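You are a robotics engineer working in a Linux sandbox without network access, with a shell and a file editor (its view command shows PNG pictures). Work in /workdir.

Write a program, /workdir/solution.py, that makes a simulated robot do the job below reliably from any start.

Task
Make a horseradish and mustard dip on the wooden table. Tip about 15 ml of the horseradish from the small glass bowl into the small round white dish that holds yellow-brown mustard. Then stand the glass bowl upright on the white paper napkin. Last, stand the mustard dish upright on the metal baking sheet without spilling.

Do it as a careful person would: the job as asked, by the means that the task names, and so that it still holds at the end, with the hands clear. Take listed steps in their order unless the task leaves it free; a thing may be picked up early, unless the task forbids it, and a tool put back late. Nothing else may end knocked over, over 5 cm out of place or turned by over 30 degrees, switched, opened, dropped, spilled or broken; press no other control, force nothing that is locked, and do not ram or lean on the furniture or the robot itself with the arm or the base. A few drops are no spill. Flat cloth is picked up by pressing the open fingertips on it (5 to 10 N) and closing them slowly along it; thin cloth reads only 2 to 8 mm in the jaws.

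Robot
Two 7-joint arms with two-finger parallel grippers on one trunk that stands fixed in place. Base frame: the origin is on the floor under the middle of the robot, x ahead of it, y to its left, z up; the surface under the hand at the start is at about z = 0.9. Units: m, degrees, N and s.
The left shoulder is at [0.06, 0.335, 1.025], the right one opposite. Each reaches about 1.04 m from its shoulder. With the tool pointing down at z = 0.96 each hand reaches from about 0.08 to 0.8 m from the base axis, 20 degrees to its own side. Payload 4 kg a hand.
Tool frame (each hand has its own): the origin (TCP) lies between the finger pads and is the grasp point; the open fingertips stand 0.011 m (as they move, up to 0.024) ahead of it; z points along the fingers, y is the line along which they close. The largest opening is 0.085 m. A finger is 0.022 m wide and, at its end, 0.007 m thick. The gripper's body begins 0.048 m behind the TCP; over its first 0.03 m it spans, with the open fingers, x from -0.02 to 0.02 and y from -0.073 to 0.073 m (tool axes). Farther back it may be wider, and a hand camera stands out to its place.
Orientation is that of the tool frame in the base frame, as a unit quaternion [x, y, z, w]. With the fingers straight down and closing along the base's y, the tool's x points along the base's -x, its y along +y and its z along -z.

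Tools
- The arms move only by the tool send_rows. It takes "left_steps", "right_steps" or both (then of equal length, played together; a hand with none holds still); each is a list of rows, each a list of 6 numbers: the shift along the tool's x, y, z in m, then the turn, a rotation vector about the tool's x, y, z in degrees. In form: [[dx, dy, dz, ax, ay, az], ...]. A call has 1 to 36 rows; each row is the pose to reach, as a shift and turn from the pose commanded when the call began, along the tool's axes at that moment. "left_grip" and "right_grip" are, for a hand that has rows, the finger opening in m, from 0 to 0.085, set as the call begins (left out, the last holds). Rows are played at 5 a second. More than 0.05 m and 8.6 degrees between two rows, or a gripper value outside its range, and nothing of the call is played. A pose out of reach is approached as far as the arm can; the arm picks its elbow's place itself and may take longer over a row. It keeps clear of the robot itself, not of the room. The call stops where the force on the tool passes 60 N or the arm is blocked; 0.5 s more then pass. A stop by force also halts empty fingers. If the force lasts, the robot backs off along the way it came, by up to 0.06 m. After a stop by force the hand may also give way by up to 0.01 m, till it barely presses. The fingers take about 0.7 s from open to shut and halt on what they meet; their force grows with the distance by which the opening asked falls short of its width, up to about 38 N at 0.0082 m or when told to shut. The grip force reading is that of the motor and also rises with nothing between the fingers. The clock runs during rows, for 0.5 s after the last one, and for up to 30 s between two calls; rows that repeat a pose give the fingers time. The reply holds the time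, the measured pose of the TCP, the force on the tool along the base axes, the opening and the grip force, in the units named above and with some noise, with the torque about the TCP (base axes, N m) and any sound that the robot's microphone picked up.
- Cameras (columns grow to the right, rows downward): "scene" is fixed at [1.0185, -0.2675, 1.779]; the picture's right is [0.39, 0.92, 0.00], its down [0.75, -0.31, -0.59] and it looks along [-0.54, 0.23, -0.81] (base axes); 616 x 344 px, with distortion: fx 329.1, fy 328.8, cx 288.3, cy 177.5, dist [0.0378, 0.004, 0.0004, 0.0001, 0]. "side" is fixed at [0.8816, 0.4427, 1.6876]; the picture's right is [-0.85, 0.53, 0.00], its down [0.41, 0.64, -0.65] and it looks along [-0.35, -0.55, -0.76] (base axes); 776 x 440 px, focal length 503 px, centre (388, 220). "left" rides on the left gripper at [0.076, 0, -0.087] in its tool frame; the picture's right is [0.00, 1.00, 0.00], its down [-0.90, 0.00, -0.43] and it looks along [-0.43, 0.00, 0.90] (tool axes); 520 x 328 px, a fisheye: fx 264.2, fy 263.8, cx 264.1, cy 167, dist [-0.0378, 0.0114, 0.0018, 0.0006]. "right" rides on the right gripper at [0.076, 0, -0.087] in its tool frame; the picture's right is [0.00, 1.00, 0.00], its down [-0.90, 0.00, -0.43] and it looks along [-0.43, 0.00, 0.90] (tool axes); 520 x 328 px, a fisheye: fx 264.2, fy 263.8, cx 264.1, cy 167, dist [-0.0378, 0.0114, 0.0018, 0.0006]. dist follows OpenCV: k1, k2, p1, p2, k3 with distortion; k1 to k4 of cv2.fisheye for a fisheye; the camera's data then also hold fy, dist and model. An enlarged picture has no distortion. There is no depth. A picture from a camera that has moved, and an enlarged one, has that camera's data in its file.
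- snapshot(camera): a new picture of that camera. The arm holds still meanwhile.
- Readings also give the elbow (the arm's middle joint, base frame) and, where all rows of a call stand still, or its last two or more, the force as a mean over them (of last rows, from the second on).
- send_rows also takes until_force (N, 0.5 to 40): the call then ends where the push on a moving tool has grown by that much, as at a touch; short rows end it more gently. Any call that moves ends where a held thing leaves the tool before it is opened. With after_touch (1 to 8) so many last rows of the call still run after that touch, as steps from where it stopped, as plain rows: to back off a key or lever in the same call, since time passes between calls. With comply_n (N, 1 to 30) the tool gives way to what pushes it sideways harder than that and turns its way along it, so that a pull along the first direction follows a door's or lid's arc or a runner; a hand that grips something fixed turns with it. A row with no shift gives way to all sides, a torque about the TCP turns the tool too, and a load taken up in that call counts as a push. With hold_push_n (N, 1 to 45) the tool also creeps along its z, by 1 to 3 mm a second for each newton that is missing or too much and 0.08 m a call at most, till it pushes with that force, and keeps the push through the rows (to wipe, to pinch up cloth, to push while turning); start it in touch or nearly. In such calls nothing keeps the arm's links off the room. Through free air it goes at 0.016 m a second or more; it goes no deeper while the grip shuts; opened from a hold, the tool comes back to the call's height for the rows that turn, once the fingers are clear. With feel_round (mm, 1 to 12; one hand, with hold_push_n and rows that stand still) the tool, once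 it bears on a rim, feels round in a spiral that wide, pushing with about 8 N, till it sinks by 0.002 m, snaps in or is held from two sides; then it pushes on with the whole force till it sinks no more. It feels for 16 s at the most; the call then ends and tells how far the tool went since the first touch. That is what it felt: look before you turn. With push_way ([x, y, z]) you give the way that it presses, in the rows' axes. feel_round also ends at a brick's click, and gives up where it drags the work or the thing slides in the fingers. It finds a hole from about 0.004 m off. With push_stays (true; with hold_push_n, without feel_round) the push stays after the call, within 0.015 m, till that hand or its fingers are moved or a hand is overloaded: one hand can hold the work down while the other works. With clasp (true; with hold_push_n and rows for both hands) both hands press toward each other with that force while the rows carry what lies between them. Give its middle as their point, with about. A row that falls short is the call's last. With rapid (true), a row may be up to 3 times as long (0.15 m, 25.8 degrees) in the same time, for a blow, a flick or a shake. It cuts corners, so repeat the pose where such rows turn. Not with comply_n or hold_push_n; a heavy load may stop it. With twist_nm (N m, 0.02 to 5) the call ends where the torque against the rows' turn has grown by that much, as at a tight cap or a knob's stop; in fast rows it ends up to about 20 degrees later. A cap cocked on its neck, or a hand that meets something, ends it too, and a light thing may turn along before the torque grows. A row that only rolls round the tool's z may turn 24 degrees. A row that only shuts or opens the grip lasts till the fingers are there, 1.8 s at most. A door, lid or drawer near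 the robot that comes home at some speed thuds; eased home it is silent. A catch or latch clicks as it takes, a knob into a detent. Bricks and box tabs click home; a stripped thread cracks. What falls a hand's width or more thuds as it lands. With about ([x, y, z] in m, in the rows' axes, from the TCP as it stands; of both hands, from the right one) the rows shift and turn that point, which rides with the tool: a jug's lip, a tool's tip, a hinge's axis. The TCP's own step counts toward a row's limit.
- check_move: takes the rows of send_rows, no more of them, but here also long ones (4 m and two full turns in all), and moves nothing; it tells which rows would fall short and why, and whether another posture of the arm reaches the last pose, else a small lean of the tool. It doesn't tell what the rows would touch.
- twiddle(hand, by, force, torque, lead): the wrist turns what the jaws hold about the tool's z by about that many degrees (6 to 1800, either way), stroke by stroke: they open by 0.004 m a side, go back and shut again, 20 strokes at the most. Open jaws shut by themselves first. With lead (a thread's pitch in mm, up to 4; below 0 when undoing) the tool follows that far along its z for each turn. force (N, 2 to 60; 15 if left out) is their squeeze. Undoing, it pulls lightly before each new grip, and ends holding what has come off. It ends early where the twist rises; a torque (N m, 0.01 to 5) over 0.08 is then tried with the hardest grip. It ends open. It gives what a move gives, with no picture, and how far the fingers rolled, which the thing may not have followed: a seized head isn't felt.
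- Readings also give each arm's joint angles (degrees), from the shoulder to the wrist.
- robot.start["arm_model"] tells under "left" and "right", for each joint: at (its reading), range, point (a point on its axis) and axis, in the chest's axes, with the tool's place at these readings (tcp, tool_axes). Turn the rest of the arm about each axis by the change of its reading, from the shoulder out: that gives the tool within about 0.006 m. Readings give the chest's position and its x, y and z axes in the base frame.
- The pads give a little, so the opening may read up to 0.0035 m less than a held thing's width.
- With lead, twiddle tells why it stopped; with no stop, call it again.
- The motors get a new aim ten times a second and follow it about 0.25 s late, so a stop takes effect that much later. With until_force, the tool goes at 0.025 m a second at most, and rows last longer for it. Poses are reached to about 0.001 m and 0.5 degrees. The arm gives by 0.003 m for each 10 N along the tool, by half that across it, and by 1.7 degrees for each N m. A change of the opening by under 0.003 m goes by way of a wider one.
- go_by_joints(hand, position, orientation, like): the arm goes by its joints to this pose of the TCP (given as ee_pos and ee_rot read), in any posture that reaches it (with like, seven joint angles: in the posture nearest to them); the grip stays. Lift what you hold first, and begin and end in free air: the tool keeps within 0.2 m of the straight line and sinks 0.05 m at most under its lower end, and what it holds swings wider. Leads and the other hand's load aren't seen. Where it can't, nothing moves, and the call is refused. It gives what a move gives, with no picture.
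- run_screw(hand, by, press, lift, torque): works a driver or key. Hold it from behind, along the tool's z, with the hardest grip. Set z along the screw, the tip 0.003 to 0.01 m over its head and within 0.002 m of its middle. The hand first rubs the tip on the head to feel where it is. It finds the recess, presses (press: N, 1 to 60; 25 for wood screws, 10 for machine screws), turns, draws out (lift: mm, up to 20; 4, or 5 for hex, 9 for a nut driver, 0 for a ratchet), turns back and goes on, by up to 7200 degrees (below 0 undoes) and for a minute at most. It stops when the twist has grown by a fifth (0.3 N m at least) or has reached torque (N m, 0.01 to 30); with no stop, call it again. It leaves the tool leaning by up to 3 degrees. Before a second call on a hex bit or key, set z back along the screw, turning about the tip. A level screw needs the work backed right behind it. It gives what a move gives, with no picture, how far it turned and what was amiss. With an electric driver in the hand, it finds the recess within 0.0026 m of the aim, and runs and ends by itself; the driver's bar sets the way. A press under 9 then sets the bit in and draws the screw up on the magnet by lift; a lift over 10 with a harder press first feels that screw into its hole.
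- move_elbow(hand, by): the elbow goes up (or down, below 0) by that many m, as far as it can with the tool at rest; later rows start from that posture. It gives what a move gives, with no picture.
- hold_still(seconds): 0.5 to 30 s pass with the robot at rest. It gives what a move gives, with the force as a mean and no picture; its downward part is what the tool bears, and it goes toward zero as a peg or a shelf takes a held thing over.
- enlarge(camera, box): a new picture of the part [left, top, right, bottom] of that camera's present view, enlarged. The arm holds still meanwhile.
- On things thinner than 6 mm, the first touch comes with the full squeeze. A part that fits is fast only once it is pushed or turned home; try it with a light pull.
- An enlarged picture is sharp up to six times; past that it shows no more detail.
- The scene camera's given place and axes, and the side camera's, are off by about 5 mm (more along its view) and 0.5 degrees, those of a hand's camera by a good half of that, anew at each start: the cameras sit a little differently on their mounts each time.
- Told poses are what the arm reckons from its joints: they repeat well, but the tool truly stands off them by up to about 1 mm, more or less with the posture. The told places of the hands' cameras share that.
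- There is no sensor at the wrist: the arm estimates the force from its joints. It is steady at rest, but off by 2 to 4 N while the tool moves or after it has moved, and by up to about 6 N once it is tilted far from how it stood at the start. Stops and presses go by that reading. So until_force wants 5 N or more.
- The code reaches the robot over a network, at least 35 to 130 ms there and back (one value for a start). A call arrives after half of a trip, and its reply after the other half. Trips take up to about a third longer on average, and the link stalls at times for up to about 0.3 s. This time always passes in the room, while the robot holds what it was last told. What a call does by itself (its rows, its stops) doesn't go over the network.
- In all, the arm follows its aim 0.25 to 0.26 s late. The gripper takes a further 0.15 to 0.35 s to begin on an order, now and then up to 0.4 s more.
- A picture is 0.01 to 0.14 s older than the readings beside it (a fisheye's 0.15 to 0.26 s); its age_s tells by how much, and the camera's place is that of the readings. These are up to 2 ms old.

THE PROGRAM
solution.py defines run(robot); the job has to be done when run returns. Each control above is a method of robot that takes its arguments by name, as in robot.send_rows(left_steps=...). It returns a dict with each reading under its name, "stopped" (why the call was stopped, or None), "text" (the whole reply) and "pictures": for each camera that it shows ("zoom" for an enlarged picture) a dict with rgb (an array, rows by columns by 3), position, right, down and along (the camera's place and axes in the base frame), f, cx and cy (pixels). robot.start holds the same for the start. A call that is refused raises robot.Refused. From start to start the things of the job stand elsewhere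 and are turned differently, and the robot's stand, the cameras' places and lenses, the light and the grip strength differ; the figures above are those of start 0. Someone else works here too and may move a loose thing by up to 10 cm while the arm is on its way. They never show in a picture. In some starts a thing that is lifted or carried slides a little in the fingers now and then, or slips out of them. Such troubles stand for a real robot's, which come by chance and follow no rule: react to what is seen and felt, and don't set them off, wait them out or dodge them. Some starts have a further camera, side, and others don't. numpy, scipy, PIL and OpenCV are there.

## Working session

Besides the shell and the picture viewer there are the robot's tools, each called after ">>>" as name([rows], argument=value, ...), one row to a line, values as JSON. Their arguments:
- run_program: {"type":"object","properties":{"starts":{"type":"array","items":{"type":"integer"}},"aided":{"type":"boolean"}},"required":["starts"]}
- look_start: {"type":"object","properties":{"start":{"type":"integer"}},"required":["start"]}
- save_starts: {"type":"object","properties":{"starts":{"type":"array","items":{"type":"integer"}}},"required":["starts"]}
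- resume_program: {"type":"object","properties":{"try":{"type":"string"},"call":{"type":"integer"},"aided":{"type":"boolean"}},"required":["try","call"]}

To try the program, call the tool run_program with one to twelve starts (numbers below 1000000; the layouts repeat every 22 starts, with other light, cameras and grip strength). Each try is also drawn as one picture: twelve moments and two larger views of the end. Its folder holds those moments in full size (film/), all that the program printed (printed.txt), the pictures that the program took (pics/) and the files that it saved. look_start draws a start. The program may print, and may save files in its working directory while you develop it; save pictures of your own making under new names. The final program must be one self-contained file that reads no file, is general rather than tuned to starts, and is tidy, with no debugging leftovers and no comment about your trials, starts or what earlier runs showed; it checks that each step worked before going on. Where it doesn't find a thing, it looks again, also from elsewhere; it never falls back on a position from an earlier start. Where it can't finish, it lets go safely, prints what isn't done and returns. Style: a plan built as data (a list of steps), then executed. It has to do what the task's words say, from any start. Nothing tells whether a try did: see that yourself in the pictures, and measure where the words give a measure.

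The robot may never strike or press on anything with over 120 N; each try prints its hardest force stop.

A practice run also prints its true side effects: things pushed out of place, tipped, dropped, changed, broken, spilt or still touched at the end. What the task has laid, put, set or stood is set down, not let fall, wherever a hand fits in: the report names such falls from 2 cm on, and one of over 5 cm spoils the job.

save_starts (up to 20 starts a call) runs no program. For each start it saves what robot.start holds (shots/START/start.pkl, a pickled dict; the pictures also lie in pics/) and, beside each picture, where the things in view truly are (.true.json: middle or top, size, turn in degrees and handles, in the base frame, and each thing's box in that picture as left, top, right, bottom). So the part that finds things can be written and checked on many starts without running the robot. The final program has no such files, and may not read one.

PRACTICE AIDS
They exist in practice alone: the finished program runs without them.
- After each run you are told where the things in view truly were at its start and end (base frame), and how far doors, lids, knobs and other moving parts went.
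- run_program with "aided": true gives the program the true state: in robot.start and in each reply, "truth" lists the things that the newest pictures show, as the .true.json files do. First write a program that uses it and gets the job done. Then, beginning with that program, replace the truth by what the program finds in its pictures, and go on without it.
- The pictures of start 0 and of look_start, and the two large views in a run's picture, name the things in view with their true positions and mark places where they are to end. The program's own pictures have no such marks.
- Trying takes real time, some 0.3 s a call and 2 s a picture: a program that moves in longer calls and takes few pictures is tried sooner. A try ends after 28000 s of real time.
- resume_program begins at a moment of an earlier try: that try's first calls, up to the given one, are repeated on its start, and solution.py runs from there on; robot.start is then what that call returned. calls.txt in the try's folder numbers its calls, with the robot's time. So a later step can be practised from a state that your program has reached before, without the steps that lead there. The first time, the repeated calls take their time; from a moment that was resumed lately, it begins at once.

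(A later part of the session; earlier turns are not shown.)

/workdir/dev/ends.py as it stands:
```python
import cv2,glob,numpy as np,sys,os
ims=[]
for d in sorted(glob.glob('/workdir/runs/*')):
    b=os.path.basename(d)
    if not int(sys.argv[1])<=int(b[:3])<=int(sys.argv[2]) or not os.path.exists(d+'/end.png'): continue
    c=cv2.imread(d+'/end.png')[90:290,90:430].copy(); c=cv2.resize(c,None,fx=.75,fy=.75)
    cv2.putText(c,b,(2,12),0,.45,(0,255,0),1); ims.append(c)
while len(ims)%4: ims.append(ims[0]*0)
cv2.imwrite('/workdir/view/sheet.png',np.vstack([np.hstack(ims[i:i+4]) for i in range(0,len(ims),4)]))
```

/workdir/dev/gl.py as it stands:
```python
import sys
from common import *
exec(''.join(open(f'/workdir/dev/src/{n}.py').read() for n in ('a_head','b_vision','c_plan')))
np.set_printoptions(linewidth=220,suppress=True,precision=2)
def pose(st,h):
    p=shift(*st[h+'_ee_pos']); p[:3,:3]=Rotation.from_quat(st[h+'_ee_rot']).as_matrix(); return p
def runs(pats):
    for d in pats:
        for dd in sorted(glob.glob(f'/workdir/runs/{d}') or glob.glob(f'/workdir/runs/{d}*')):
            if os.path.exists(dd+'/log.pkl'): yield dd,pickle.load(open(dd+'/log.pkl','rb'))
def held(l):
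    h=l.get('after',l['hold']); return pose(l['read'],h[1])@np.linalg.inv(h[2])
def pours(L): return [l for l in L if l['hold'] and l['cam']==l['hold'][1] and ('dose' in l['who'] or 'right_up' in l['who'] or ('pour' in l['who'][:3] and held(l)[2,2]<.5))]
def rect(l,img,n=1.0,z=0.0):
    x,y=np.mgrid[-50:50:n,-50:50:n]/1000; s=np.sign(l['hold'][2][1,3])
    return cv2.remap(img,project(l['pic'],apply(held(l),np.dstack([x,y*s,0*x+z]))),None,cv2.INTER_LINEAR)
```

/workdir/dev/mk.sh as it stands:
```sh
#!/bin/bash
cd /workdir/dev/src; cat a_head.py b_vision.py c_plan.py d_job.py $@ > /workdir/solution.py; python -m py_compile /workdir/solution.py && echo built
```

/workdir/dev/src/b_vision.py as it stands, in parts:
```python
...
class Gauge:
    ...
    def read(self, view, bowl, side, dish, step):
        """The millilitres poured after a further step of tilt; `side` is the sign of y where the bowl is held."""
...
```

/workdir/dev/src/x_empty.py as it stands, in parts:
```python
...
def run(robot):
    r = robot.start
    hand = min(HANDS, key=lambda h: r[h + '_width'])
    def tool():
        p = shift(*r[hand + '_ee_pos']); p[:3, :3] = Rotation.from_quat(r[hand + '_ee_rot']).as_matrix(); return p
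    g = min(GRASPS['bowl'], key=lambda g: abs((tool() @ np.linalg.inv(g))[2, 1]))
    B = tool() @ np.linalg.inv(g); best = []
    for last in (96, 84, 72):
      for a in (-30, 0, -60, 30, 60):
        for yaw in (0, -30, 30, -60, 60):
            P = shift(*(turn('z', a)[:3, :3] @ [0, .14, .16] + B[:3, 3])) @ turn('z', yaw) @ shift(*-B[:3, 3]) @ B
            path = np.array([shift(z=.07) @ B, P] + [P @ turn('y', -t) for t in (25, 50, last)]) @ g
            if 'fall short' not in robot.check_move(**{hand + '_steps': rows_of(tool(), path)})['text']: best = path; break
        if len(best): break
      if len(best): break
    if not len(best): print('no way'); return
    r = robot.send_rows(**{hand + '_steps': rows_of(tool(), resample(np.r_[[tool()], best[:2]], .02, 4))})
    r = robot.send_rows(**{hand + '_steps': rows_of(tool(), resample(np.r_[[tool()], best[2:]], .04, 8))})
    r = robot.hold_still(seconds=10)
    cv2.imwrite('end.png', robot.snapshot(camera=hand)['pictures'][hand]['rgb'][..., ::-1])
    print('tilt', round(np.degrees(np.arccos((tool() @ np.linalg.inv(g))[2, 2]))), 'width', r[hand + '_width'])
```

>>> run_program(starts=[211,212,213,214,215,216,217,218,219,220,221], aided=false)

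```text
start 211: the program ran to its end; ended at 219 s after 136 calls; force stops 0; side effects: none; picture: runs/073_start211/film.png
truly, at the start (base frame, m): small glass bowl middle [0.5, 0.442, 0.923], turned -132.0 degrees; mustard dish middle [0.668, 0.072, 0.915], turned 175.0 degrees; paper napkin middle [0.708, 0.268, 0.901], its own corners [[0.619, 0.3, 0.9], [0.7, 0.174, 0.9], [0.7, 0.174, 0.901], [0.619, 0.3, 0.901]], 54% lying open; baking sheet top [0.537, -0.128, 0.904], turned 1.0 degrees; baking sheet middle [0.537, -0.128, 0.909], turned 1.0 degrees; teaspoon middle [0.543, -0.163, 0.911], turned -89.0 degrees; spoon middle [0.644, -0.078, 0.953], turned -88.0 degrees
truly, at the end (base frame, m): small glass bowl middle [0.719, 0.269, 0.924], turned -164.0 degrees; mustard dish middle [0.443, -0.105, 0.919], turned 135.0 degrees; paper napkin middle [0.708, 0.268, 0.901], its own corners [[0.619, 0.3, 0.9], [0.7, 0.174, 0.9], [0.7, 0.174, 0.901], [0.619, 0.3, 0.901]], 54% lying open; baking sheet top [0.539, -0.127, 0.904], turned 1.0 degrees

start 212: the program ran to its end; ended at 197 s after 131 calls; force stops 0; side effects: none; picture: runs/073_start212/film.png
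truly, at the start (base frame, m): small glass bowl middle [0.457, 0.034, 0.923], turned 1.0 degrees; mustard dish middle [0.708, -0.073, 0.915], turned -17.0 degrees; paper napkin middle [0.708, 0.168, 0.901], its own corners [[0.619, 0.2, 0.9], [0.7, 0.074, 0.9], [0.7, 0.074, 0.901], [0.619, 0.2, 0.901]], 54% lying open; baking sheet top [0.605, -0.358, 0.904], turned 1.0 degrees
truly, at the end (base frame, m): small glass bowl middle [0.713, 0.174, 0.924], turned -76.0 degrees; mustard dish middle [0.546, -0.407, 0.919], turned -41.0 degrees; paper napkin middle [0.708, 0.168, 0.901], its own corners [[0.619, 0.2, 0.9], [0.7, 0.074, 0.9], [0.701, 0.074, 0.901], [0.619, 0.2, 0.901]], 54% lying open; baking sheet top [0.606, -0.358, 0.904], turned 1.0 degrees; teaspoon middle [0.613, -0.393, 0.911], turned -89.0 degrees; tongs middle [0.455, 0.805, 0.915], turned -90.0 degrees; baking sheet middle [0.606, -0.358, 0.909], turned 1.0 degrees; whisk middle [0.53, 0.8, 0.927], turned -90.0 degrees; small ramekin middle [0.695, 0.675, 0.923], turned -90.0 degrees

start 213: the program ran to its end; ended at 205 s after 132 calls; force stops 0; side effects: none; picture: runs/073_start213/film.png
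truly, at the start (base frame, m): small glass bowl middle [0.534, 0.341, 0.923], turned -22.0 degrees; mustard dish middle [0.492, 0.079, 0.915], turned 32.0 degrees; paper napkin middle [0.708, 0.168, 0.901], its own corners [[0.619, 0.2, 0.9], [0.7, 0.074, 0.9], [0.7, 0.074, 0.901], [0.619, 0.2, 0.901]], 54% lying open; baking sheet top [0.519, -0.229, 0.904], turned 0.0 degrees; baking sheet middle [0.519, -0.229, 0.909], turned 0.0 degrees; spoon middle [0.611, -0.182, 0.95], turned -88.0 degrees; teaspoon middle [0.525, -0.264, 0.911], turned -90.0 degrees
truly, at the end (base frame, m): small glass bowl middle [0.704, 0.169, 0.924], turned -77.0 degrees; mustard dish middle [0.428, -0.196, 0.919], turned 75.0 degrees; paper napkin middle [0.708, 0.168, 0.901], its own corners [[0.619, 0.2, 0.9], [0.7, 0.074, 0.9], [0.7, 0.074, 0.901], [0.619, 0.2, 0.901]], 54% lying open; baking sheet top [0.52, -0.229, 0.904], turned 0.0 degrees; tongs middle [0.455, 0.805, 0.915], turned -90.0 degrees; teaspoon middle [0.526, -0.264, 0.911], turned -90.0 degrees; whisk middle [0.53, 0.8, 0.927], turned -90.0 degrees; baking sheet middle [0.52, -0.229, 0.909], turned 0.0 degrees; small ramekin middle [0.695, 0.675, 0.923], turned -90.0 degrees

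start 214: the program ran to its end; ended at 242 s after 156 calls; force stops 0; side effects: none; picture: runs/073_start214/film.png
truly, at the start (base frame, m): small glass bowl middle [0.37, 0.276, 0.923], turned -165.0 degrees; mustard dish middle [0.398, 0.028, 0.915], turned 162.0 degrees; paper napkin middle [0.608, 0.218, 0.901], its own corners [[0.519, 0.25, 0.9], [0.6, 0.124, 0.9], [0.6, 0.124, 0.901], [0.519, 0.25, 0.901]], 54% lying open; baking sheet top [0.45, -0.178, 0.904], turned 1.0 degrees; spoon middle [0.562, -0.129, 0.952], turned -88.0 degrees; baking sheet middle [0.45, -0.178, 0.909], turned 1.0 degrees; teaspoon middle [0.457, -0.213, 0.911], turned -89.0 degrees
truly, at the end (base frame, m): small glass bowl middle [0.61, 0.212, 0.924], turned -146.0 degrees; mustard dish middle [0.357, -0.162, 0.919], turned -154.0 degrees; paper napkin middle [0.608, 0.218, 0.901], its own corners [[0.519, 0.25, 0.9], [0.6, 0.124, 0.9], [0.6, 0.124, 0.901], [0.519, 0.25, 0.901]], 54% lying open; baking sheet top [0.453, -0.177, 0.904], turned 1.0 degrees; small ramekin middle [0.595, 0.725, 0.923], turned -90.0 degrees; teaspoon middle [0.461, -0.212, 0.911], turned -88.0 degrees; rectangular dish middle [0.673, 0.502, 0.934], turned -90.0 degrees; tongs middle [0.355, 0.855, 0.915], turned -90.0 degrees; fork middle [0.64, 0.645, 0.911], turned -4.0 degrees; whisk middle [0.43, 0.85, 0.927], turned -90.0 degrees; lid middle [0.625, 0.83, 1.021], turned -80.0 degrees; baking sheet middle [0.453, -0.177, 0.909], turned 1.0 degrees
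tip about 15 ml of horseradish into the mustard dish: the bowl slipped out of the fingers

start 215: the program ran to its end; ended at 198 s after 122 calls; force stops 0; side effects: none; picture: runs/073_start215/film.png
truly, at the start (base frame, m): small glass bowl middle [0.584, 0.026, 0.923], turned -143.0 degrees; mustard dish middle [0.638, -0.149, 0.915], turned -26.0 degrees; paper napkin middle [0.658, 0.218, 0.901], its own corners [[0.569, 0.25, 0.9], [0.65, 0.124, 0.9], [0.65, 0.124, 0.901], [0.569, 0.25, 0.901]], 54% lying open; baking sheet top [0.555, -0.364, 0.904], turned 1.0 degrees; baking sheet middle [0.555, -0.364, 0.909], turned 1.0 degrees; spoon middle [0.667, -0.314, 0.954], turned -88.0 degrees; teaspoon middle [0.562, -0.399, 0.911], turned -89.0 degrees
truly, at the end (base frame, m): small glass bowl middle [0.66, 0.226, 0.924], turned -158.0 degrees; mustard dish middle [0.436, -0.315, 0.919], turned -63.0 degrees; paper napkin middle [0.658, 0.218, 0.901], its own corners [[0.569, 0.25, 0.9], [0.65, 0.124, 0.9], [0.65, 0.124, 0.901], [0.569, 0.25, 0.901]], 54% lying open; baking sheet top [0.556, -0.364, 0.904], turned 1.0 degrees; teaspoon middle [0.563, -0.399, 0.911], turned -89.0 degrees; baking sheet middle [0.556, -0.364, 0.909], turned 1.0 degrees; tongs middle [0.405, 0.855, 0.915], turned -90.0 degrees; spoon middle [0.674, -0.313, 0.955], turned -88.0 degrees; small ramekin middle [0.645, 0.725, 0.923], turned -90.0 degrees; whisk middle [0.48, 0.85, 0.927], turned -90.0 degrees; rectangular dish middle [0.723, 0.502, 0.934], turned -90.0 degrees

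start 216: the program ran to its end; ended at 183 s after 111 calls; force stops 0; side effects: none; picture: runs/073_start216/film.png
truly, at the start (base frame, m): small glass bowl middle [0.364, 0.203, 0.923], turned -113.0 degrees; mustard dish middle [0.712, -0.08, 0.915], turned 76.0 degrees; paper napkin middle [0.658, 0.218, 0.901], its own corners [[0.569, 0.25, 0.9], [0.65, 0.124, 0.9], [0.65, 0.124, 0.901], [0.569, 0.25, 0.901]], 54% lying open; baking sheet top [0.555, -0.337, 0.904], turned 1.0 degrees; baking sheet middle [0.555, -0.337, 0.909], turned 1.0 degrees; spoon middle [0.667, -0.288, 0.952], turned -88.0 degrees; teaspoon middle [0.562, -0.372, 0.911], turned -89.0 degrees
truly, at the end (base frame, m): small glass bowl middle [0.655, 0.211, 0.924], turned -157.0 degrees; mustard dish middle [0.444, -0.282, 0.919], turned 85.0 degrees; paper napkin middle [0.658, 0.218, 0.901], its own corners [[0.569, 0.25, 0.9], [0.65, 0.124, 0.9], [0.65, 0.124, 0.901], [0.569, 0.25, 0.901]], 54% lying open; baking sheet top [0.556, -0.337, 0.904], turned 1.0 degrees; teaspoon middle [0.563, -0.372, 0.911], turned -89.0 degrees; baking sheet middle [0.556, -0.337, 0.909], turned 1.0 degrees; tongs middle [0.405, 0.855, 0.915], turned -90.0 degrees; small ramekin middle [0.645, 0.725, 0.923], turned -90.0 degrees; spoon middle [0.674, -0.286, 0.955], turned -88.0 degrees; whisk middle [0.48, 0.85, 0.927], turned -90.0 degrees; rectangular dish middle [0.722, 0.503, 0.934], turned -90.0 degrees

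start 217: the program ran to its end; ended at 182 s after 135 calls; force stops 0; side effects: none; picture: runs/073_start217/film.png
truly, at the start (base frame, m): small glass bowl middle [0.459, 0.06, 0.923], turned -178.0 degrees; mustard dish middle [0.564, 0.021, 0.915], turned 175.0 degrees; paper napkin middle [0.608, 0.218, 0.901], its own corners [[0.519, 0.25, 0.9], [0.6, 0.124, 0.9], [0.6, 0.124, 0.901], [0.519, 0.25, 0.901]], 54% lying open; baking sheet top [0.505, -0.208, 0.904], turned 1.0 degrees; baking sheet middle [0.505, -0.208, 0.909], turned 1.0 degrees; teaspoon middle [0.512, -0.243, 0.911], turned -89.0 degrees; spoon middle [0.617, -0.159, 0.952], turned -88.0 degrees
truly, at the end (base frame, m): small glass bowl middle [0.61, 0.221, 0.924], turned 179.0 degrees; mustard dish middle [0.411, -0.175, 0.919], turned -148.0 degrees; paper napkin middle [0.608, 0.218, 0.901], its own corners [[0.519, 0.25, 0.9], [0.6, 0.124, 0.9], [0.6, 0.124, 0.901], [0.519, 0.25, 0.901]], 54% lying open; baking sheet top [0.506, -0.208, 0.904], turned 1.0 degrees; small ramekin middle [0.595, 0.725, 0.923], turned -90.0 degrees; teaspoon middle [0.513, -0.243, 0.911], turned -89.0 degrees; rectangular dish middle [0.672, 0.503, 0.934], turned -90.0 degrees; tongs middle [0.355, 0.855, 0.915], turned -90.0 degrees; fork middle [0.64, 0.645, 0.911], turned -4.0 degrees; whisk middle [0.43, 0.85, 0.927], turned -90.0 degrees; lid middle [0.625, 0.83, 1.021], turned -80.0 degrees; baking sheet middle [0.506, -0.208, 0.909], turned 1.0 degrees

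start 218: the program ran to its end; ended at 244 s after 169 calls; force stops 0; side effects: none; picture: runs/073_start218/film.png
truly, at the start (base frame, m): small glass bowl middle [0.475, 0.275, 0.923], turned 168.0 degrees; mustard dish middle [0.51, 0.033, 0.915], turned 166.0 degrees; paper napkin middle [0.658, 0.268, 0.901], its own corners [[0.569, 0.3, 0.9], [0.65, 0.174, 0.9], [0.65, 0.174, 0.901], [0.569, 0.3, 0.901]], 54% lying open; baking sheet top [0.555, -0.191, 0.904], turned 1.0 degrees; baking sheet middle [0.555, -0.191, 0.909], turned 1.0 degrees; teaspoon middle [0.562, -0.226, 0.911], turned -89.0 degrees; spoon middle [0.667, -0.143, 0.95], turned -88.0 degrees
truly, at the end (base frame, m): small glass bowl middle [0.661, 0.264, 0.924], turned -160.0 degrees; mustard dish middle [0.468, -0.153, 0.919], turned 146.0 degrees; paper napkin middle [0.658, 0.268, 0.901], its own corners [[0.569, 0.3, 0.9], [0.65, 0.174, 0.9], [0.65, 0.174, 0.901], [0.569, 0.3, 0.901]], 54% lying open; baking sheet top [0.558, -0.19, 0.904], turned 1.0 degrees; teaspoon middle [0.566, -0.225, 0.911], turned -88.0 degrees; rectangular dish middle [0.723, 0.552, 0.934], turned -90.0 degrees
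stand the glass bowl on the napkin: the bowl has slid in the fingers
stand the mustard dish on the baking sheet: the dish slipped out of the fingers

start 219: the program ran to its end; ended at 174 s after 111 calls; force stops 0; side effects: none; picture: runs/073_start219/film.png
truly, at the start (base frame, m): small glass bowl middle [0.328, 0.38, 0.923], turned -121.0 degrees; mustard dish middle [0.645, -0.002, 0.915], turned 113.0 degrees; paper napkin middle [0.608, 0.218, 0.901], its own corners [[0.519, 0.25, 0.9], [0.6, 0.124, 0.9], [0.6, 0.124, 0.901], [0.519, 0.25, 0.901]], 54% lying open; baking sheet top [0.505, -0.214, 0.904], turned 1.0 degrees; baking sheet middle [0.505, -0.214, 0.909], turned 1.0 degrees; teaspoon middle [0.512, -0.249, 0.911], turned -89.0 degrees; spoon middle [0.617, -0.166, 0.95], turned -88.0 degrees
truly, at the end (base frame, m): small glass bowl middle [0.608, 0.216, 0.924], turned -145.0 degrees; mustard dish middle [0.412, -0.184, 0.919], turned 154.0 degrees; paper napkin middle [0.608, 0.218, 0.901], its own corners [[0.519, 0.25, 0.9], [0.6, 0.124, 0.9], [0.6, 0.124, 0.901], [0.519, 0.25, 0.901]], 54% lying open; baking sheet top [0.506, -0.214, 0.904], turned 1.0 degrees; teaspoon middle [0.513, -0.249, 0.911], turned -89.0 degrees; small ramekin middle [0.595, 0.725, 0.923], turned -90.0 degrees; rectangular dish middle [0.673, 0.502, 0.934], turned -90.0 degrees; tongs middle [0.355, 0.855, 0.915], turned -90.0 degrees; fork middle [0.64, 0.645, 0.911], turned -4.0 degrees; whisk middle [0.43, 0.85, 0.927], turned -90.0 degrees; lid middle [0.625, 0.83, 1.021], turned -80.0 degrees; baking sheet middle [0.506, -0.214, 0.909], turned 1.0 degrees

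start 220: the program ran to its end; ended at 183 s after 115 calls; force stops 0; side effects: none; picture: runs/073_start220/film.png
truly, at the start (base frame, m): small glass bowl middle [0.554, -0.06, 0.923], turned 130.0 degrees; mustard dish middle [0.398, -0.035, 0.915], turned 109.0 degrees; paper napkin middle [0.658, 0.218, 0.901], its own corners [[0.569, 0.25, 0.9], [0.65, 0.124, 0.9], [0.65, 0.124, 0.901], [0.569, 0.25, 0.901]], 54% lying open; baking sheet top [0.555, -0.287, 0.904], turned 1.0 degrees; baking sheet middle [0.555, -0.287, 0.909], turned 1.0 degrees; teaspoon middle [0.562, -0.322, 0.911], turned -89.0 degrees; spoon middle [0.667, -0.237, 0.954], turned -88.0 degrees
truly, at the end (base frame, m): small glass bowl middle [0.664, 0.227, 0.924], turned -158.0 degrees; mustard dish middle [0.471, -0.254, 0.919], turned 70.0 degrees; paper napkin middle [0.658, 0.218, 0.901], its own corners [[0.569, 0.25, 0.9], [0.65, 0.124, 0.9], [0.65, 0.124, 0.901], [0.569, 0.25, 0.901]], 54% lying open; baking sheet top [0.558, -0.286, 0.904], turned 1.0 degrees; teaspoon middle [0.566, -0.32, 0.911], turned -88.0 degrees; baking sheet middle [0.558, -0.286, 0.909], turned 1.0 degrees; tongs middle [0.405, 0.855, 0.915], turned -90.0 degrees; small ramekin middle [0.645, 0.725, 0.923], turned -90.0 degrees; whisk middle [0.48, 0.85, 0.927], turned -90.0 degrees; rectangular dish middle [0.723, 0.502, 0.934], turned -90.0 degrees

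start 221: the program ran to its end; ended at 183 s after 111 calls; force stops 0; side effects: none; picture: runs/073_start221/film.png
truly, at the start (base frame, m): small glass bowl middle [0.701, 0.089, 0.923], turned -52.0 degrees; mustard dish middle [0.63, -0.045, 0.915], turned -83.0 degrees; paper napkin middle [0.658, 0.268, 0.901], its own corners [[0.569, 0.3, 0.9], [0.65, 0.174, 0.9], [0.65, 0.174, 0.901], [0.569, 0.3, 0.901]], 54% lying open; baking sheet top [0.556, -0.277, 0.904], turned 1.0 degrees; baking sheet middle [0.556, -0.277, 0.909], turned 1.0 degrees; teaspoon middle [0.562, -0.312, 0.911], turned -89.0 degrees; spoon middle [0.671, -0.226, 0.955], turned -88.0 degrees; tongs middle [0.405, 0.905, 0.915], turned -90.0 degrees
truly, at the end (base frame, m): small glass bowl middle [0.661, 0.269, 0.924], turned -95.0 degrees; mustard dish middle [0.472, -0.246, 0.919], turned -92.0 degrees; paper napkin middle [0.658, 0.268, 0.901], its own corners [[0.569, 0.3, 0.9], [0.65, 0.174, 0.9], [0.65, 0.174, 0.901], [0.569, 0.3, 0.901]], 54% lying open; baking sheet top [0.558, -0.276, 0.904], turned 1.0 degrees; teaspoon middle [0.565, -0.311, 0.911], turned -88.0 degrees; baking sheet middle [0.558, -0.276, 0.909], turned 1.0 degrees; rectangular dish middle [0.723, 0.552, 0.934], turned -90.0 degrees
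```

```bash
cd /workdir/dev; python fin.py 073; cp ../view/sheet.png ../view/fin073.png; cd ..; python - <<'E'
import cv2,glob,numpy as np
ims=[]
for d in sorted(glob.glob('runs/073*')):
    f=sorted(glob.glob(d+'/film/*.png'))[-1]; im=cv2.imread(f); h,w=im.shape[:2]
    c=cv2.resize(im[int(.15*h):int(.95*h),int(.08*w):int(.85*w)],(420,244)).copy(); cv2.putText(c,d[-3:],(4,16),0,.55,(0,255,0),2); ims.append(c)
ims.append(ims[0]*0)
cv2.imwrite('view/ends073.png',np.vstack([np.hstack(ims[i:i+3]) for i in range(0,12,3)]))
E
for s in 211 212 213 214 215 216 217 218 219 220 221; do echo -n "$s: "; grep hold_still runs/073_start$s/calls.txt | tr '\n' ';'; echo; done
```

```text
211: 84 117.9 s hold_still;87 124.5 s hold_still;90 131.1 s hold_still;
212: 84 108.9 s hold_still;87 116.2 s hold_still;90 123.6 s hold_still;
213: 82 114.9 s hold_still;85 121.2 s hold_still;88 127.5 s hold_still;
214: 103 148.2 s hold_still;106 157.7 s hold_still;109 167.2 s hold_still;
215: 70 98.2 s hold_still;73 104.6 s hold_still;76 111.1 s hold_still;
216: 64 94.9 s hold_still;67 102.1 s hold_still;70 109.4 s hold_still;
217: 86 105.9 s hold_still;89 112.4 s hold_still;92 118.9 s hold_still;
218: 86 110.5 s hold_still;89 117.2 s hold_still;92 123.8 s hold_still;
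219: 62 95.4 s hold_still;65 102.7 s hold_still;68 110.1 s hold_still;
220: 68 106.7 s hold_still;71 113.1 s hold_still;74 119.5 s hold_still;
221: 66 105.7 s hold_still;69 112.2 s hold_still;72 118.8 s hold_still;
```

View /workdir/view/fin073.png

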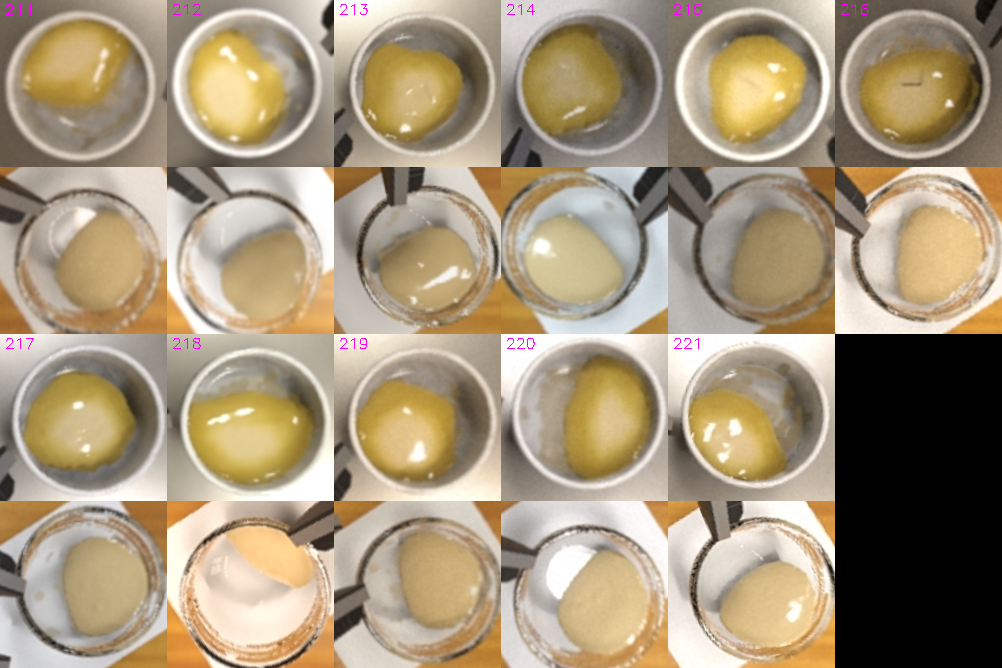

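View /workdir/view/ends073.png

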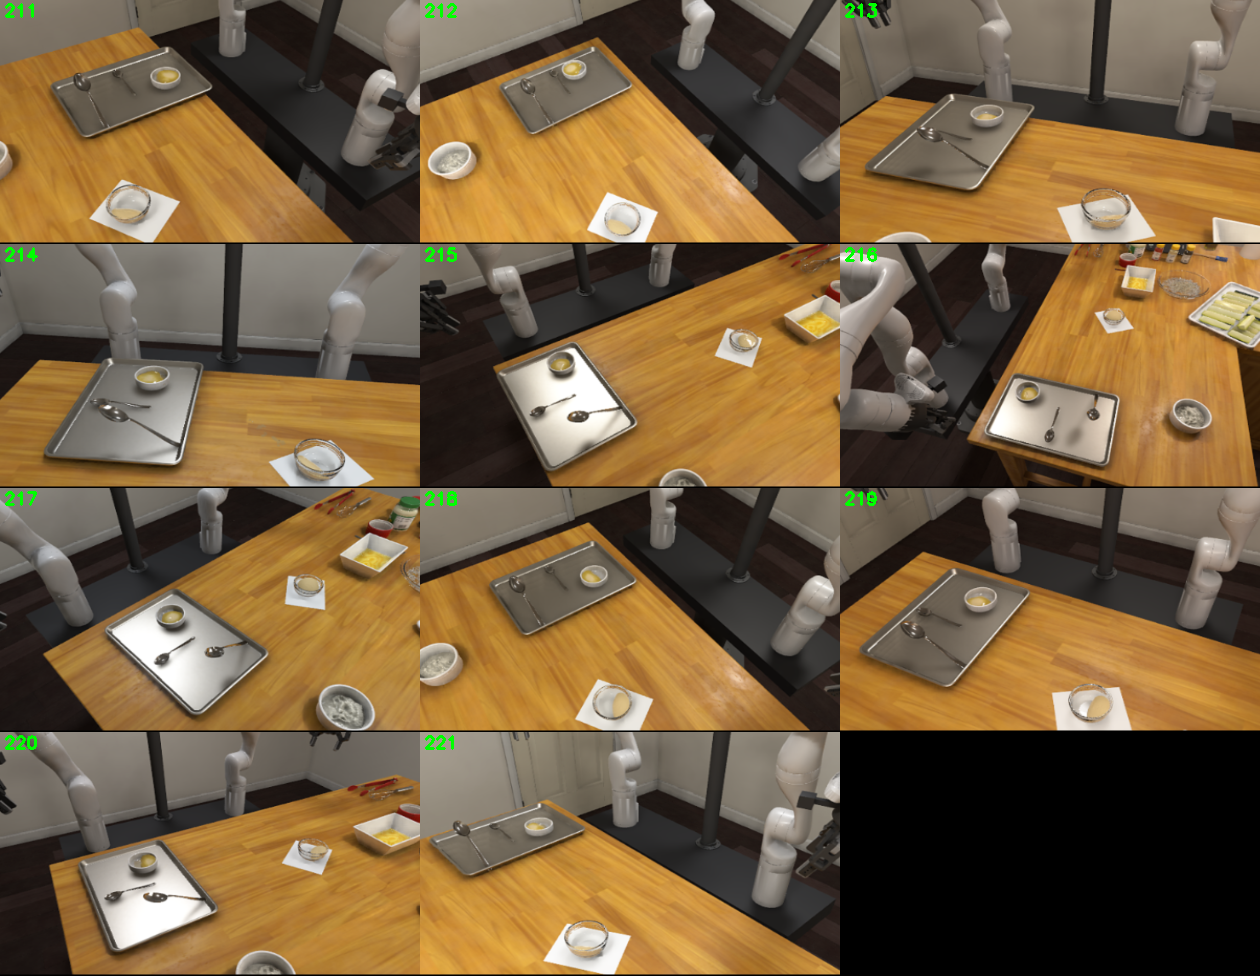

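View /workdir/runs/073_start218/film.png

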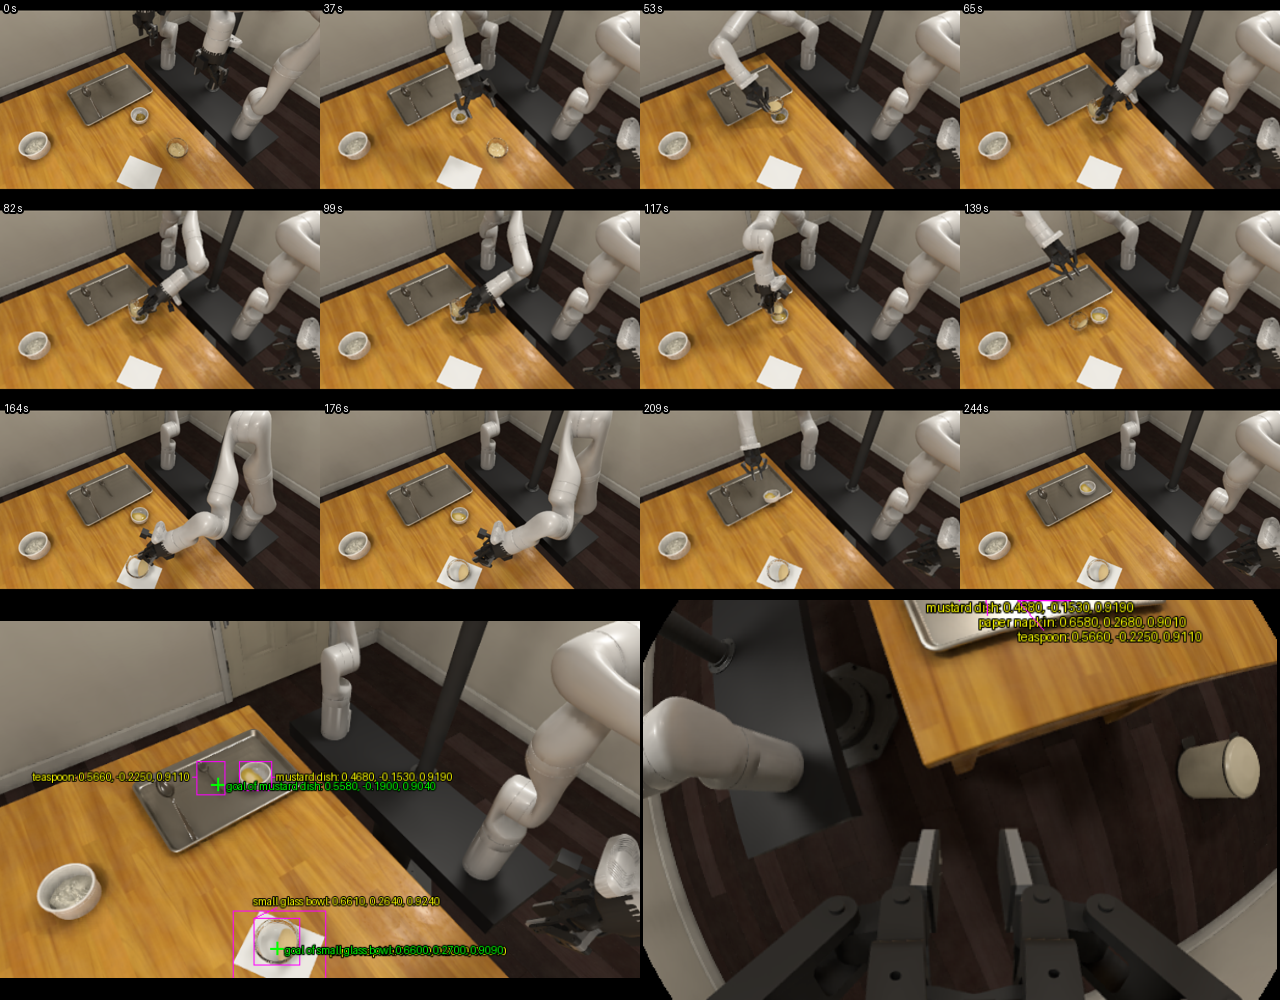

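```bash
cd /workdir; python - <<'E'
p='dev/src/x_empty.py'; s=open(p).read()
s=s.replace("for last in (96, 84, 72):","for last, up, ways in ((96, .16, (-30, 0, -60, 30, 60)), (90, .10, (-30, 0, 60, 100, 140, -100, -140, 180)), (75, .08, (-30, 0, 60, 100, 140, -100, -140, 180))):")
s=s.replace("for a in (-30, 0, -60, 30, 60):","for a in ways:").replace("[0, .14, .16]","[0, .14, up]")
open(p,'w').write(s)
E
dev/mk.sh x_empty.py
```

```text
built
```

>>> resume_program(try="073_start218", call=86)

```text
start 218: the program ran to its end; ended at 129 s after 7 calls; force stops 0; side effects: horseradish bowl tipped; spilled 22 ml or g; horseradish bowl is still touched; something was spilt; picture: runs/074_start218/film.png
truly, at the start (base frame, m): small glass bowl middle [0.475, 0.275, 0.923], turned 168.0 degrees; mustard dish middle [0.51, 0.033, 0.915], turned 166.0 degrees; paper napkin middle [0.658, 0.268, 0.901], its own corners [[0.569, 0.3, 0.9], [0.65, 0.174, 0.9], [0.65, 0.174, 0.901], [0.569, 0.3, 0.901]], 54% lying open; baking sheet top [0.555, -0.191, 0.904], turned 1.0 degrees; baking sheet middle [0.555, -0.191, 0.909], turned 1.0 degrees; teaspoon middle [0.562, -0.226, 0.911], turned -89.0 degrees; spoon middle [0.667, -0.143, 0.95], turned -88.0 degrees
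truly, at the end (base frame, m): small glass bowl middle [0.606, 0.156, 1.172], turned -48.0 degrees; mustard dish middle [0.51, 0.033, 0.915], turned 166.0 degrees; paper napkin middle [0.658, 0.268, 0.901], its own corners [[0.569, 0.3, 0.9], [0.65, 0.174, 0.9], [0.65, 0.174, 0.901], [0.569, 0.3, 0.901]], 54% lying open; baking sheet top [0.556, -0.191, 0.904], turned 1.0 degrees; spoon middle [0.671, -0.14, 0.955], turned -88.0 degrees; rectangular dish middle [0.723, 0.552, 0.934], turned -90.0 degrees; baking sheet middle [0.556, -0.191, 0.909], turned 1.0 degrees
tilt 168 width 0.0053
```

>>> resume_program(try="073_start212", call=84)

```text
start 212: the program ran to its end; ended at 128 s after 20 calls; force stops 0; side effects: horseradish bowl tipped; spilled 30 ml or g; horseradish bowl is still touched; something was spilt; picture: runs/075_start212/film.png
truly, at the start (base frame, m): small glass bowl middle [0.457, 0.034, 0.923], turned 1.0 degrees; mustard dish middle [0.708, -0.073, 0.915], turned -17.0 degrees; paper napkin middle [0.708, 0.168, 0.901], its own corners [[0.619, 0.2, 0.9], [0.7, 0.074, 0.9], [0.7, 0.074, 0.901], [0.619, 0.2, 0.901]], 54% lying open; baking sheet top [0.605, -0.358, 0.904], turned 1.0 degrees
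truly, at the end (base frame, m): small glass bowl middle [0.665, 0.037, 1.169], turned 77.0 degrees; mustard dish middle [0.708, -0.073, 0.915], turned -17.0 degrees; paper napkin middle [0.708, 0.168, 0.901], its own corners [[0.619, 0.2, 0.9], [0.7, 0.074, 0.9], [0.7, 0.074, 0.901], [0.619, 0.2, 0.901]], 54% lying open; baking sheet top [0.606, -0.358, 0.904], turned 1.0 degrees; tongs middle [0.455, 0.805, 0.915], turned -90.0 degrees; spoon middle [0.721, -0.307, 0.955], turned -88.0 degrees; whisk middle [0.53, 0.8, 0.927], turned -90.0 degrees; baking sheet middle [0.606, -0.358, 0.909], turned 1.0 degrees; small ramekin middle [0.695, 0.675, 0.923], turned -90.0 degrees
tilt 168 width 0.0065
```

>>> resume_program(try="073_start213", call=82)

```text
start 213: the program ran to its end; ended at 132 s after 5 calls; force stops 0; side effects: egg dish tipped; horseradish bowl tipped; spilled 100 ml or g; egg dish was pushed out of place; horseradish bowl is still touched; something was spilt; picture: runs/076_start213/film.png
truly, at the start (base frame, m): small glass bowl middle [0.534, 0.341, 0.923], turned -22.0 degrees; mustard dish middle [0.492, 0.079, 0.915], turned 32.0 degrees; paper napkin middle [0.708, 0.168, 0.901], its own corners [[0.619, 0.2, 0.9], [0.7, 0.074, 0.9], [0.7, 0.074, 0.901], [0.619, 0.2, 0.901]], 54% lying open; baking sheet top [0.519, -0.229, 0.904], turned 0.0 degrees; baking sheet middle [0.519, -0.229, 0.909], turned 0.0 degrees; spoon middle [0.611, -0.182, 0.95], turned -88.0 degrees; teaspoon middle [0.525, -0.264, 0.911], turned -90.0 degrees
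truly, at the end (base frame, m): small glass bowl middle [0.556, 0.18, 1.172], turned -10.0 degrees; mustard dish middle [0.492, 0.079, 0.915], turned 32.0 degrees; paper napkin middle [0.708, 0.168, 0.901], its own corners [[0.619, 0.2, 0.9], [0.7, 0.074, 0.9], [0.7, 0.074, 0.901], [0.619, 0.2, 0.901]], 54% lying open; baking sheet top [0.519, -0.229, 0.904], turned 0.0 degrees; rectangular dish middle [0.731, 0.44, 0.955], turned -77.0 degrees; teaspoon middle [0.525, -0.264, 0.911], turned -90.0 degrees; baking sheet middle [0.519, -0.229, 0.909], turned 0.0 degrees; spoon middle [0.611, -0.182, 0.95], turned -88.0 degrees
tilt 168 width 0.006
```

>>> resume_program(try="073_start214", call=103)

```text
start 214: the program ran to its end; ended at 166 s after 5 calls; force stops 0; side effects: horseradish bowl tipped; spilled 30 ml or g; horseradish bowl is still touched; egg dish is still touched; something was spilt; picture: runs/077_start214/film.png
truly, at the start (base frame, m): small glass bowl middle [0.37, 0.276, 0.923], turned -165.0 degrees; mustard dish middle [0.398, 0.028, 0.915], turned 162.0 degrees; paper napkin middle [0.608, 0.218, 0.901], its own corners [[0.519, 0.25, 0.9], [0.6, 0.124, 0.9], [0.6, 0.124, 0.901], [0.519, 0.25, 0.901]], 54% lying open; baking sheet top [0.45, -0.178, 0.904], turned 1.0 degrees; spoon middle [0.562, -0.129, 0.952], turned -88.0 degrees; baking sheet middle [0.45, -0.178, 0.909], turned 1.0 degrees; teaspoon middle [0.457, -0.213, 0.911], turned -89.0 degrees
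truly, at the end (base frame, m): small glass bowl middle [0.452, 0.122, 1.171], turned -42.0 degrees; mustard dish middle [0.398, 0.028, 0.915], turned 162.0 degrees; paper napkin middle [0.608, 0.218, 0.901], its own corners [[0.519, 0.25, 0.9], [0.6, 0.124, 0.9], [0.6, 0.124, 0.901], [0.519, 0.25, 0.901]], 54% lying open; baking sheet top [0.451, -0.178, 0.904], turned 1.0 degrees; spoon middle [0.566, -0.127, 0.955], turned -88.0 degrees; teaspoon middle [0.457, -0.213, 0.911], turned -89.0 degrees; baking sheet middle [0.451, -0.178, 0.909], turned 1.0 degrees
tilt 158 width 0.006
```

>>> resume_program(try="073_start215", call=70)

```text
start 215: the program ran to its end; ended at 116 s after 7 calls; force stops 0; side effects: horseradish bowl tipped; spilled 33 ml or g; horseradish bowl is still touched; something was spilt; picture: runs/078_start215/film.png
truly, at the start (base frame, m): small glass bowl middle [0.584, 0.026, 0.923], turned -143.0 degrees; mustard dish middle [0.638, -0.149, 0.915], turned -26.0 degrees; paper napkin middle [0.658, 0.218, 0.901], its own corners [[0.569, 0.25, 0.9], [0.65, 0.124, 0.9], [0.65, 0.124, 0.901], [0.569, 0.25, 0.901]], 54% lying open; baking sheet top [0.555, -0.364, 0.904], turned 1.0 degrees; baking sheet middle [0.555, -0.364, 0.909], turned 1.0 degrees; spoon middle [0.667, -0.314, 0.954], turned -88.0 degrees; teaspoon middle [0.562, -0.399, 0.911], turned -89.0 degrees
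truly, at the end (base frame, m): small glass bowl middle [0.728, -0.038, 1.172], turned -142.0 degrees; mustard dish middle [0.638, -0.149, 0.915], turned -26.0 degrees; paper napkin middle [0.658, 0.218, 0.901], its own corners [[0.569, 0.25, 0.9], [0.65, 0.124, 0.9], [0.65, 0.124, 0.901], [0.569, 0.25, 0.901]], 54% lying open; baking sheet top [0.556, -0.364, 0.904], turned 1.0 degrees; spoon middle [0.671, -0.313, 0.955], turned -88.0 degrees; tongs middle [0.405, 0.855, 0.915], turned -90.0 degrees; small ramekin middle [0.645, 0.725, 0.923], turned -90.0 degrees; mayonnaise ramekin middle [0.965, -0.253, 0.928], turned -90.0 degrees; rectangular dish middle [0.723, 0.502, 0.934], turned -90.0 degrees; whisk middle [0.48, 0.85, 0.927], turned -90.0 degrees
tilt 168 width 0.0056
```

>>> resume_program(try="073_start216", call=64)

```text
start 216: the program ran to its end; ended at 115 s after 14 calls; force stops 0; side effects: horseradish bowl tipped; spilled 26 ml or g; horseradish bowl is still touched; something was spilt; picture: runs/079_start216/film.png
truly, at the start (base frame, m): small glass bowl middle [0.364, 0.203, 0.923], turned -113.0 degrees; mustard dish middle [0.712, -0.08, 0.915], turned 76.0 degrees; paper napkin middle [0.658, 0.218, 0.901], its own corners [[0.569, 0.25, 0.9], [0.65, 0.124, 0.9], [0.65, 0.124, 0.901], [0.569, 0.25, 0.901]], 54% lying open; baking sheet top [0.555, -0.337, 0.904], turned 1.0 degrees; baking sheet middle [0.555, -0.337, 0.909], turned 1.0 degrees; spoon middle [0.667, -0.288, 0.952], turned -88.0 degrees; teaspoon middle [0.562, -0.372, 0.911], turned -89.0 degrees
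truly, at the end (base frame, m): small glass bowl middle [0.729, 0.056, 1.17], turned -83.0 degrees; mustard dish middle [0.712, -0.08, 0.915], turned 76.0 degrees; paper napkin middle [0.658, 0.218, 0.901], its own corners [[0.569, 0.25, 0.9], [0.65, 0.124, 0.9], [0.65, 0.124, 0.901], [0.569, 0.25, 0.901]], 54% lying open; baking sheet top [0.556, -0.337, 0.904], turned 1.0 degrees; tongs middle [0.405, 0.855, 0.915], turned -90.0 degrees; spoon middle [0.671, -0.286, 0.955], turned -88.0 degrees; small ramekin middle [0.645, 0.725, 0.923], turned -90.0 degrees; whisk middle [0.48, 0.85, 0.927], turned -90.0 degrees; rectangular dish middle [0.722, 0.503, 0.934], turned -90.0 degrees
tilt 168 width 0.0062
```

>>> resume_program(try="073_start217", call=86)

```text
start 217: the program ran to its end; ended at 126 s after 9 calls; force stops 0; side effects: horseradish bowl tipped; spilled 22 ml or g; horseradish bowl is still touched; something was spilt; picture: runs/080_start217/film.png
truly, at the start (base frame, m): small glass bowl middle [0.459, 0.06, 0.923], turned -178.0 degrees; mustard dish middle [0.564, 0.021, 0.915], turned 175.0 degrees; paper napkin middle [0.608, 0.218, 0.901], its own corners [[0.519, 0.25, 0.9], [0.6, 0.124, 0.9], [0.6, 0.124, 0.901], [0.519, 0.25, 0.901]], 54% lying open; baking sheet top [0.505, -0.208, 0.904], turned 1.0 degrees; baking sheet middle [0.505, -0.208, 0.909], turned 1.0 degrees; teaspoon middle [0.512, -0.243, 0.911], turned -89.0 degrees; spoon middle [0.617, -0.159, 0.952], turned -88.0 degrees
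truly, at the end (base frame, m): small glass bowl middle [0.652, 0.133, 1.171], turned -60.0 degrees; mustard dish middle [0.564, 0.021, 0.915], turned 175.0 degrees; paper napkin middle [0.608, 0.218, 0.901], its own corners [[0.519, 0.25, 0.9], [0.6, 0.124, 0.9], [0.6, 0.124, 0.901], [0.519, 0.25, 0.901]], 54% lying open; baking sheet top [0.506, -0.208, 0.904], turned 1.0 degrees; spoon middle [0.621, -0.157, 0.955], turned -88.0 degrees; small ramekin middle [0.595, 0.725, 0.923], turned -90.0 degrees; rectangular dish middle [0.672, 0.503, 0.934], turned -90.0 degrees; tongs middle [0.355, 0.855, 0.915], turned -90.0 degrees; fork middle [0.64, 0.645, 0.911], turned -4.0 degrees; whisk middle [0.43, 0.85, 0.927], turned -90.0 degrees; lid middle [0.625, 0.83, 1.021], turned -80.0 degrees
tilt 169 width 0.006
```

>>> resume_program(try="073_start219", call=62)

```text
start 219: the program ran to its end; ended at 116 s after 14 calls; force stops 0; side effects: horseradish bowl tipped; spilled 19 ml or g; horseradish bowl is still touched; something was spilt; picture: runs/081_start219/film.png
truly, at the start (base frame, m): small glass bowl middle [0.328, 0.38, 0.923], turned -121.0 degrees; mustard dish middle [0.645, -0.002, 0.915], turned 113.0 degrees; paper napkin middle [0.608, 0.218, 0.901], its own corners [[0.519, 0.25, 0.9], [0.6, 0.124, 0.9], [0.6, 0.124, 0.901], [0.519, 0.25, 0.901]], 54% lying open; baking sheet top [0.505, -0.214, 0.904], turned 1.0 degrees; baking sheet middle [0.505, -0.214, 0.909], turned 1.0 degrees; teaspoon middle [0.512, -0.249, 0.911], turned -89.0 degrees; spoon middle [0.617, -0.166, 0.95], turned -88.0 degrees
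truly, at the end (base frame, m): small glass bowl middle [0.661, 0.126, 1.172], turned -104.0 degrees; mustard dish middle [0.645, -0.002, 0.915], turned 113.0 degrees; paper napkin middle [0.608, 0.218, 0.901], its own corners [[0.519, 0.25, 0.9], [0.6, 0.124, 0.9], [0.6, 0.124, 0.901], [0.519, 0.25, 0.901]], 54% lying open; baking sheet top [0.506, -0.214, 0.904], turned 1.0 degrees; spoon middle [0.621, -0.163, 0.955], turned -88.0 degrees; mayonnaise ramekin middle [0.915, -0.103, 0.928], turned -90.0 degrees; small ramekin middle [0.595, 0.725, 0.923], turned -90.0 degrees; rectangular dish middle [0.673, 0.502, 0.934], turned -90.0 degrees; tongs middle [0.355, 0.855, 0.915], turned -90.0 degrees; baking sheet middle [0.506, -0.214, 0.909], turned 1.0 degrees; fork middle [0.64, 0.645, 0.911], turned -4.0 degrees; whisk middle [0.43, 0.85, 0.927], turned -90.0 degrees; lid middle [0.625, 0.83, 1.021], turned -80.0 degrees; teaspoon middle [0.512, -0.249, 0.911], turned -89.0 degrees
tilt 168 width 0.0065
```

>>> resume_program(try="073_start220", call=68)

```text
start 220: the program ran to its end; ended at 124 s after 6 calls; force stops 0; side effects: horseradish bowl tipped; spilled 33 ml or g; horseradish bowl is still touched; something was spilt; picture: runs/082_start220/film.png
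truly, at the start (base frame, m): small glass bowl middle [0.554, -0.06, 0.923], turned 130.0 degrees; mustard dish middle [0.398, -0.035, 0.915], turned 109.0 degrees; paper napkin middle [0.658, 0.218, 0.901], its own corners [[0.569, 0.25, 0.9], [0.65, 0.124, 0.9], [0.65, 0.124, 0.901], [0.569, 0.25, 0.901]], 54% lying open; baking sheet top [0.555, -0.287, 0.904], turned 1.0 degrees; baking sheet middle [0.555, -0.287, 0.909], turned 1.0 degrees; teaspoon middle [0.562, -0.322, 0.911], turned -89.0 degrees; spoon middle [0.667, -0.237, 0.954], turned -88.0 degrees
truly, at the end (base frame, m): small glass bowl middle [0.451, 0.108, 1.168], turned -39.0 degrees; mustard dish middle [0.398, -0.035, 0.915], turned 109.0 degrees; paper napkin middle [0.658, 0.218, 0.901], its own corners [[0.569, 0.25, 0.9], [0.65, 0.124, 0.9], [0.65, 0.124, 0.901], [0.569, 0.25, 0.901]], 54% lying open; baking sheet top [0.558, -0.275, 0.904], turned 0.0 degrees; tongs middle [0.405, 0.855, 0.915], turned -90.0 degrees; small ramekin middle [0.645, 0.725, 0.923], turned -90.0 degrees; spoon middle [0.683, -0.225, 0.955], turned -89.0 degrees; whisk middle [0.48, 0.85, 0.927], turned -90.0 degrees; rectangular dish middle [0.723, 0.502, 0.934], turned -90.0 degrees; baking sheet middle [0.558, -0.275, 0.909], turned 0.0 degrees
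tilt 153 width 0.0062
```

>>> resume_program(try="073_start221", call=66)

```text
start 221: the program ran to its end; ended at 127 s after 9 calls; force stops 0; side effects: horseradish bowl tipped; spilled 30 ml or g; horseradish bowl is still touched; something was spilt; picture: runs/083_start221/film.png
truly, at the start (base frame, m): small glass bowl middle [0.701, 0.089, 0.923], turned -52.0 degrees; mustard dish middle [0.63, -0.045, 0.915], turned -83.0 degrees; paper napkin middle [0.658, 0.268, 0.901], its own corners [[0.569, 0.3, 0.9], [0.65, 0.174, 0.9], [0.65, 0.174, 0.901], [0.569, 0.3, 0.901]], 54% lying open; baking sheet top [0.556, -0.277, 0.904], turned 1.0 degrees; baking sheet middle [0.556, -0.277, 0.909], turned 1.0 degrees; teaspoon middle [0.562, -0.312, 0.911], turned -89.0 degrees; spoon middle [0.671, -0.226, 0.955], turned -88.0 degrees; tongs middle [0.405, 0.905, 0.915], turned -90.0 degrees
truly, at the end (base frame, m): small glass bowl middle [0.722, 0.066, 1.171], turned 154.0 degrees; mustard dish middle [0.63, -0.045, 0.915], turned -83.0 degrees; paper napkin middle [0.658, 0.268, 0.901], its own corners [[0.569, 0.3, 0.9], [0.65, 0.174, 0.9], [0.65, 0.174, 0.901], [0.569, 0.3, 0.901]], 54% lying open; baking sheet top [0.556, -0.277, 0.904], turned 1.0 degrees; spoon middle [0.671, -0.226, 0.955], turned -88.0 degrees; rectangular dish middle [0.723, 0.552, 0.934], turned -90.0 degrees; mayonnaise ramekin middle [0.965, -0.166, 0.928], turned -90.0 degrees
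tilt 168 width 0.006
```

```bash
cd /workdir; dev/mk.sh; cmp solution.py dev/clean_033.py && echo same; python dev/ends.py 74 99
```

```text
built
same
```

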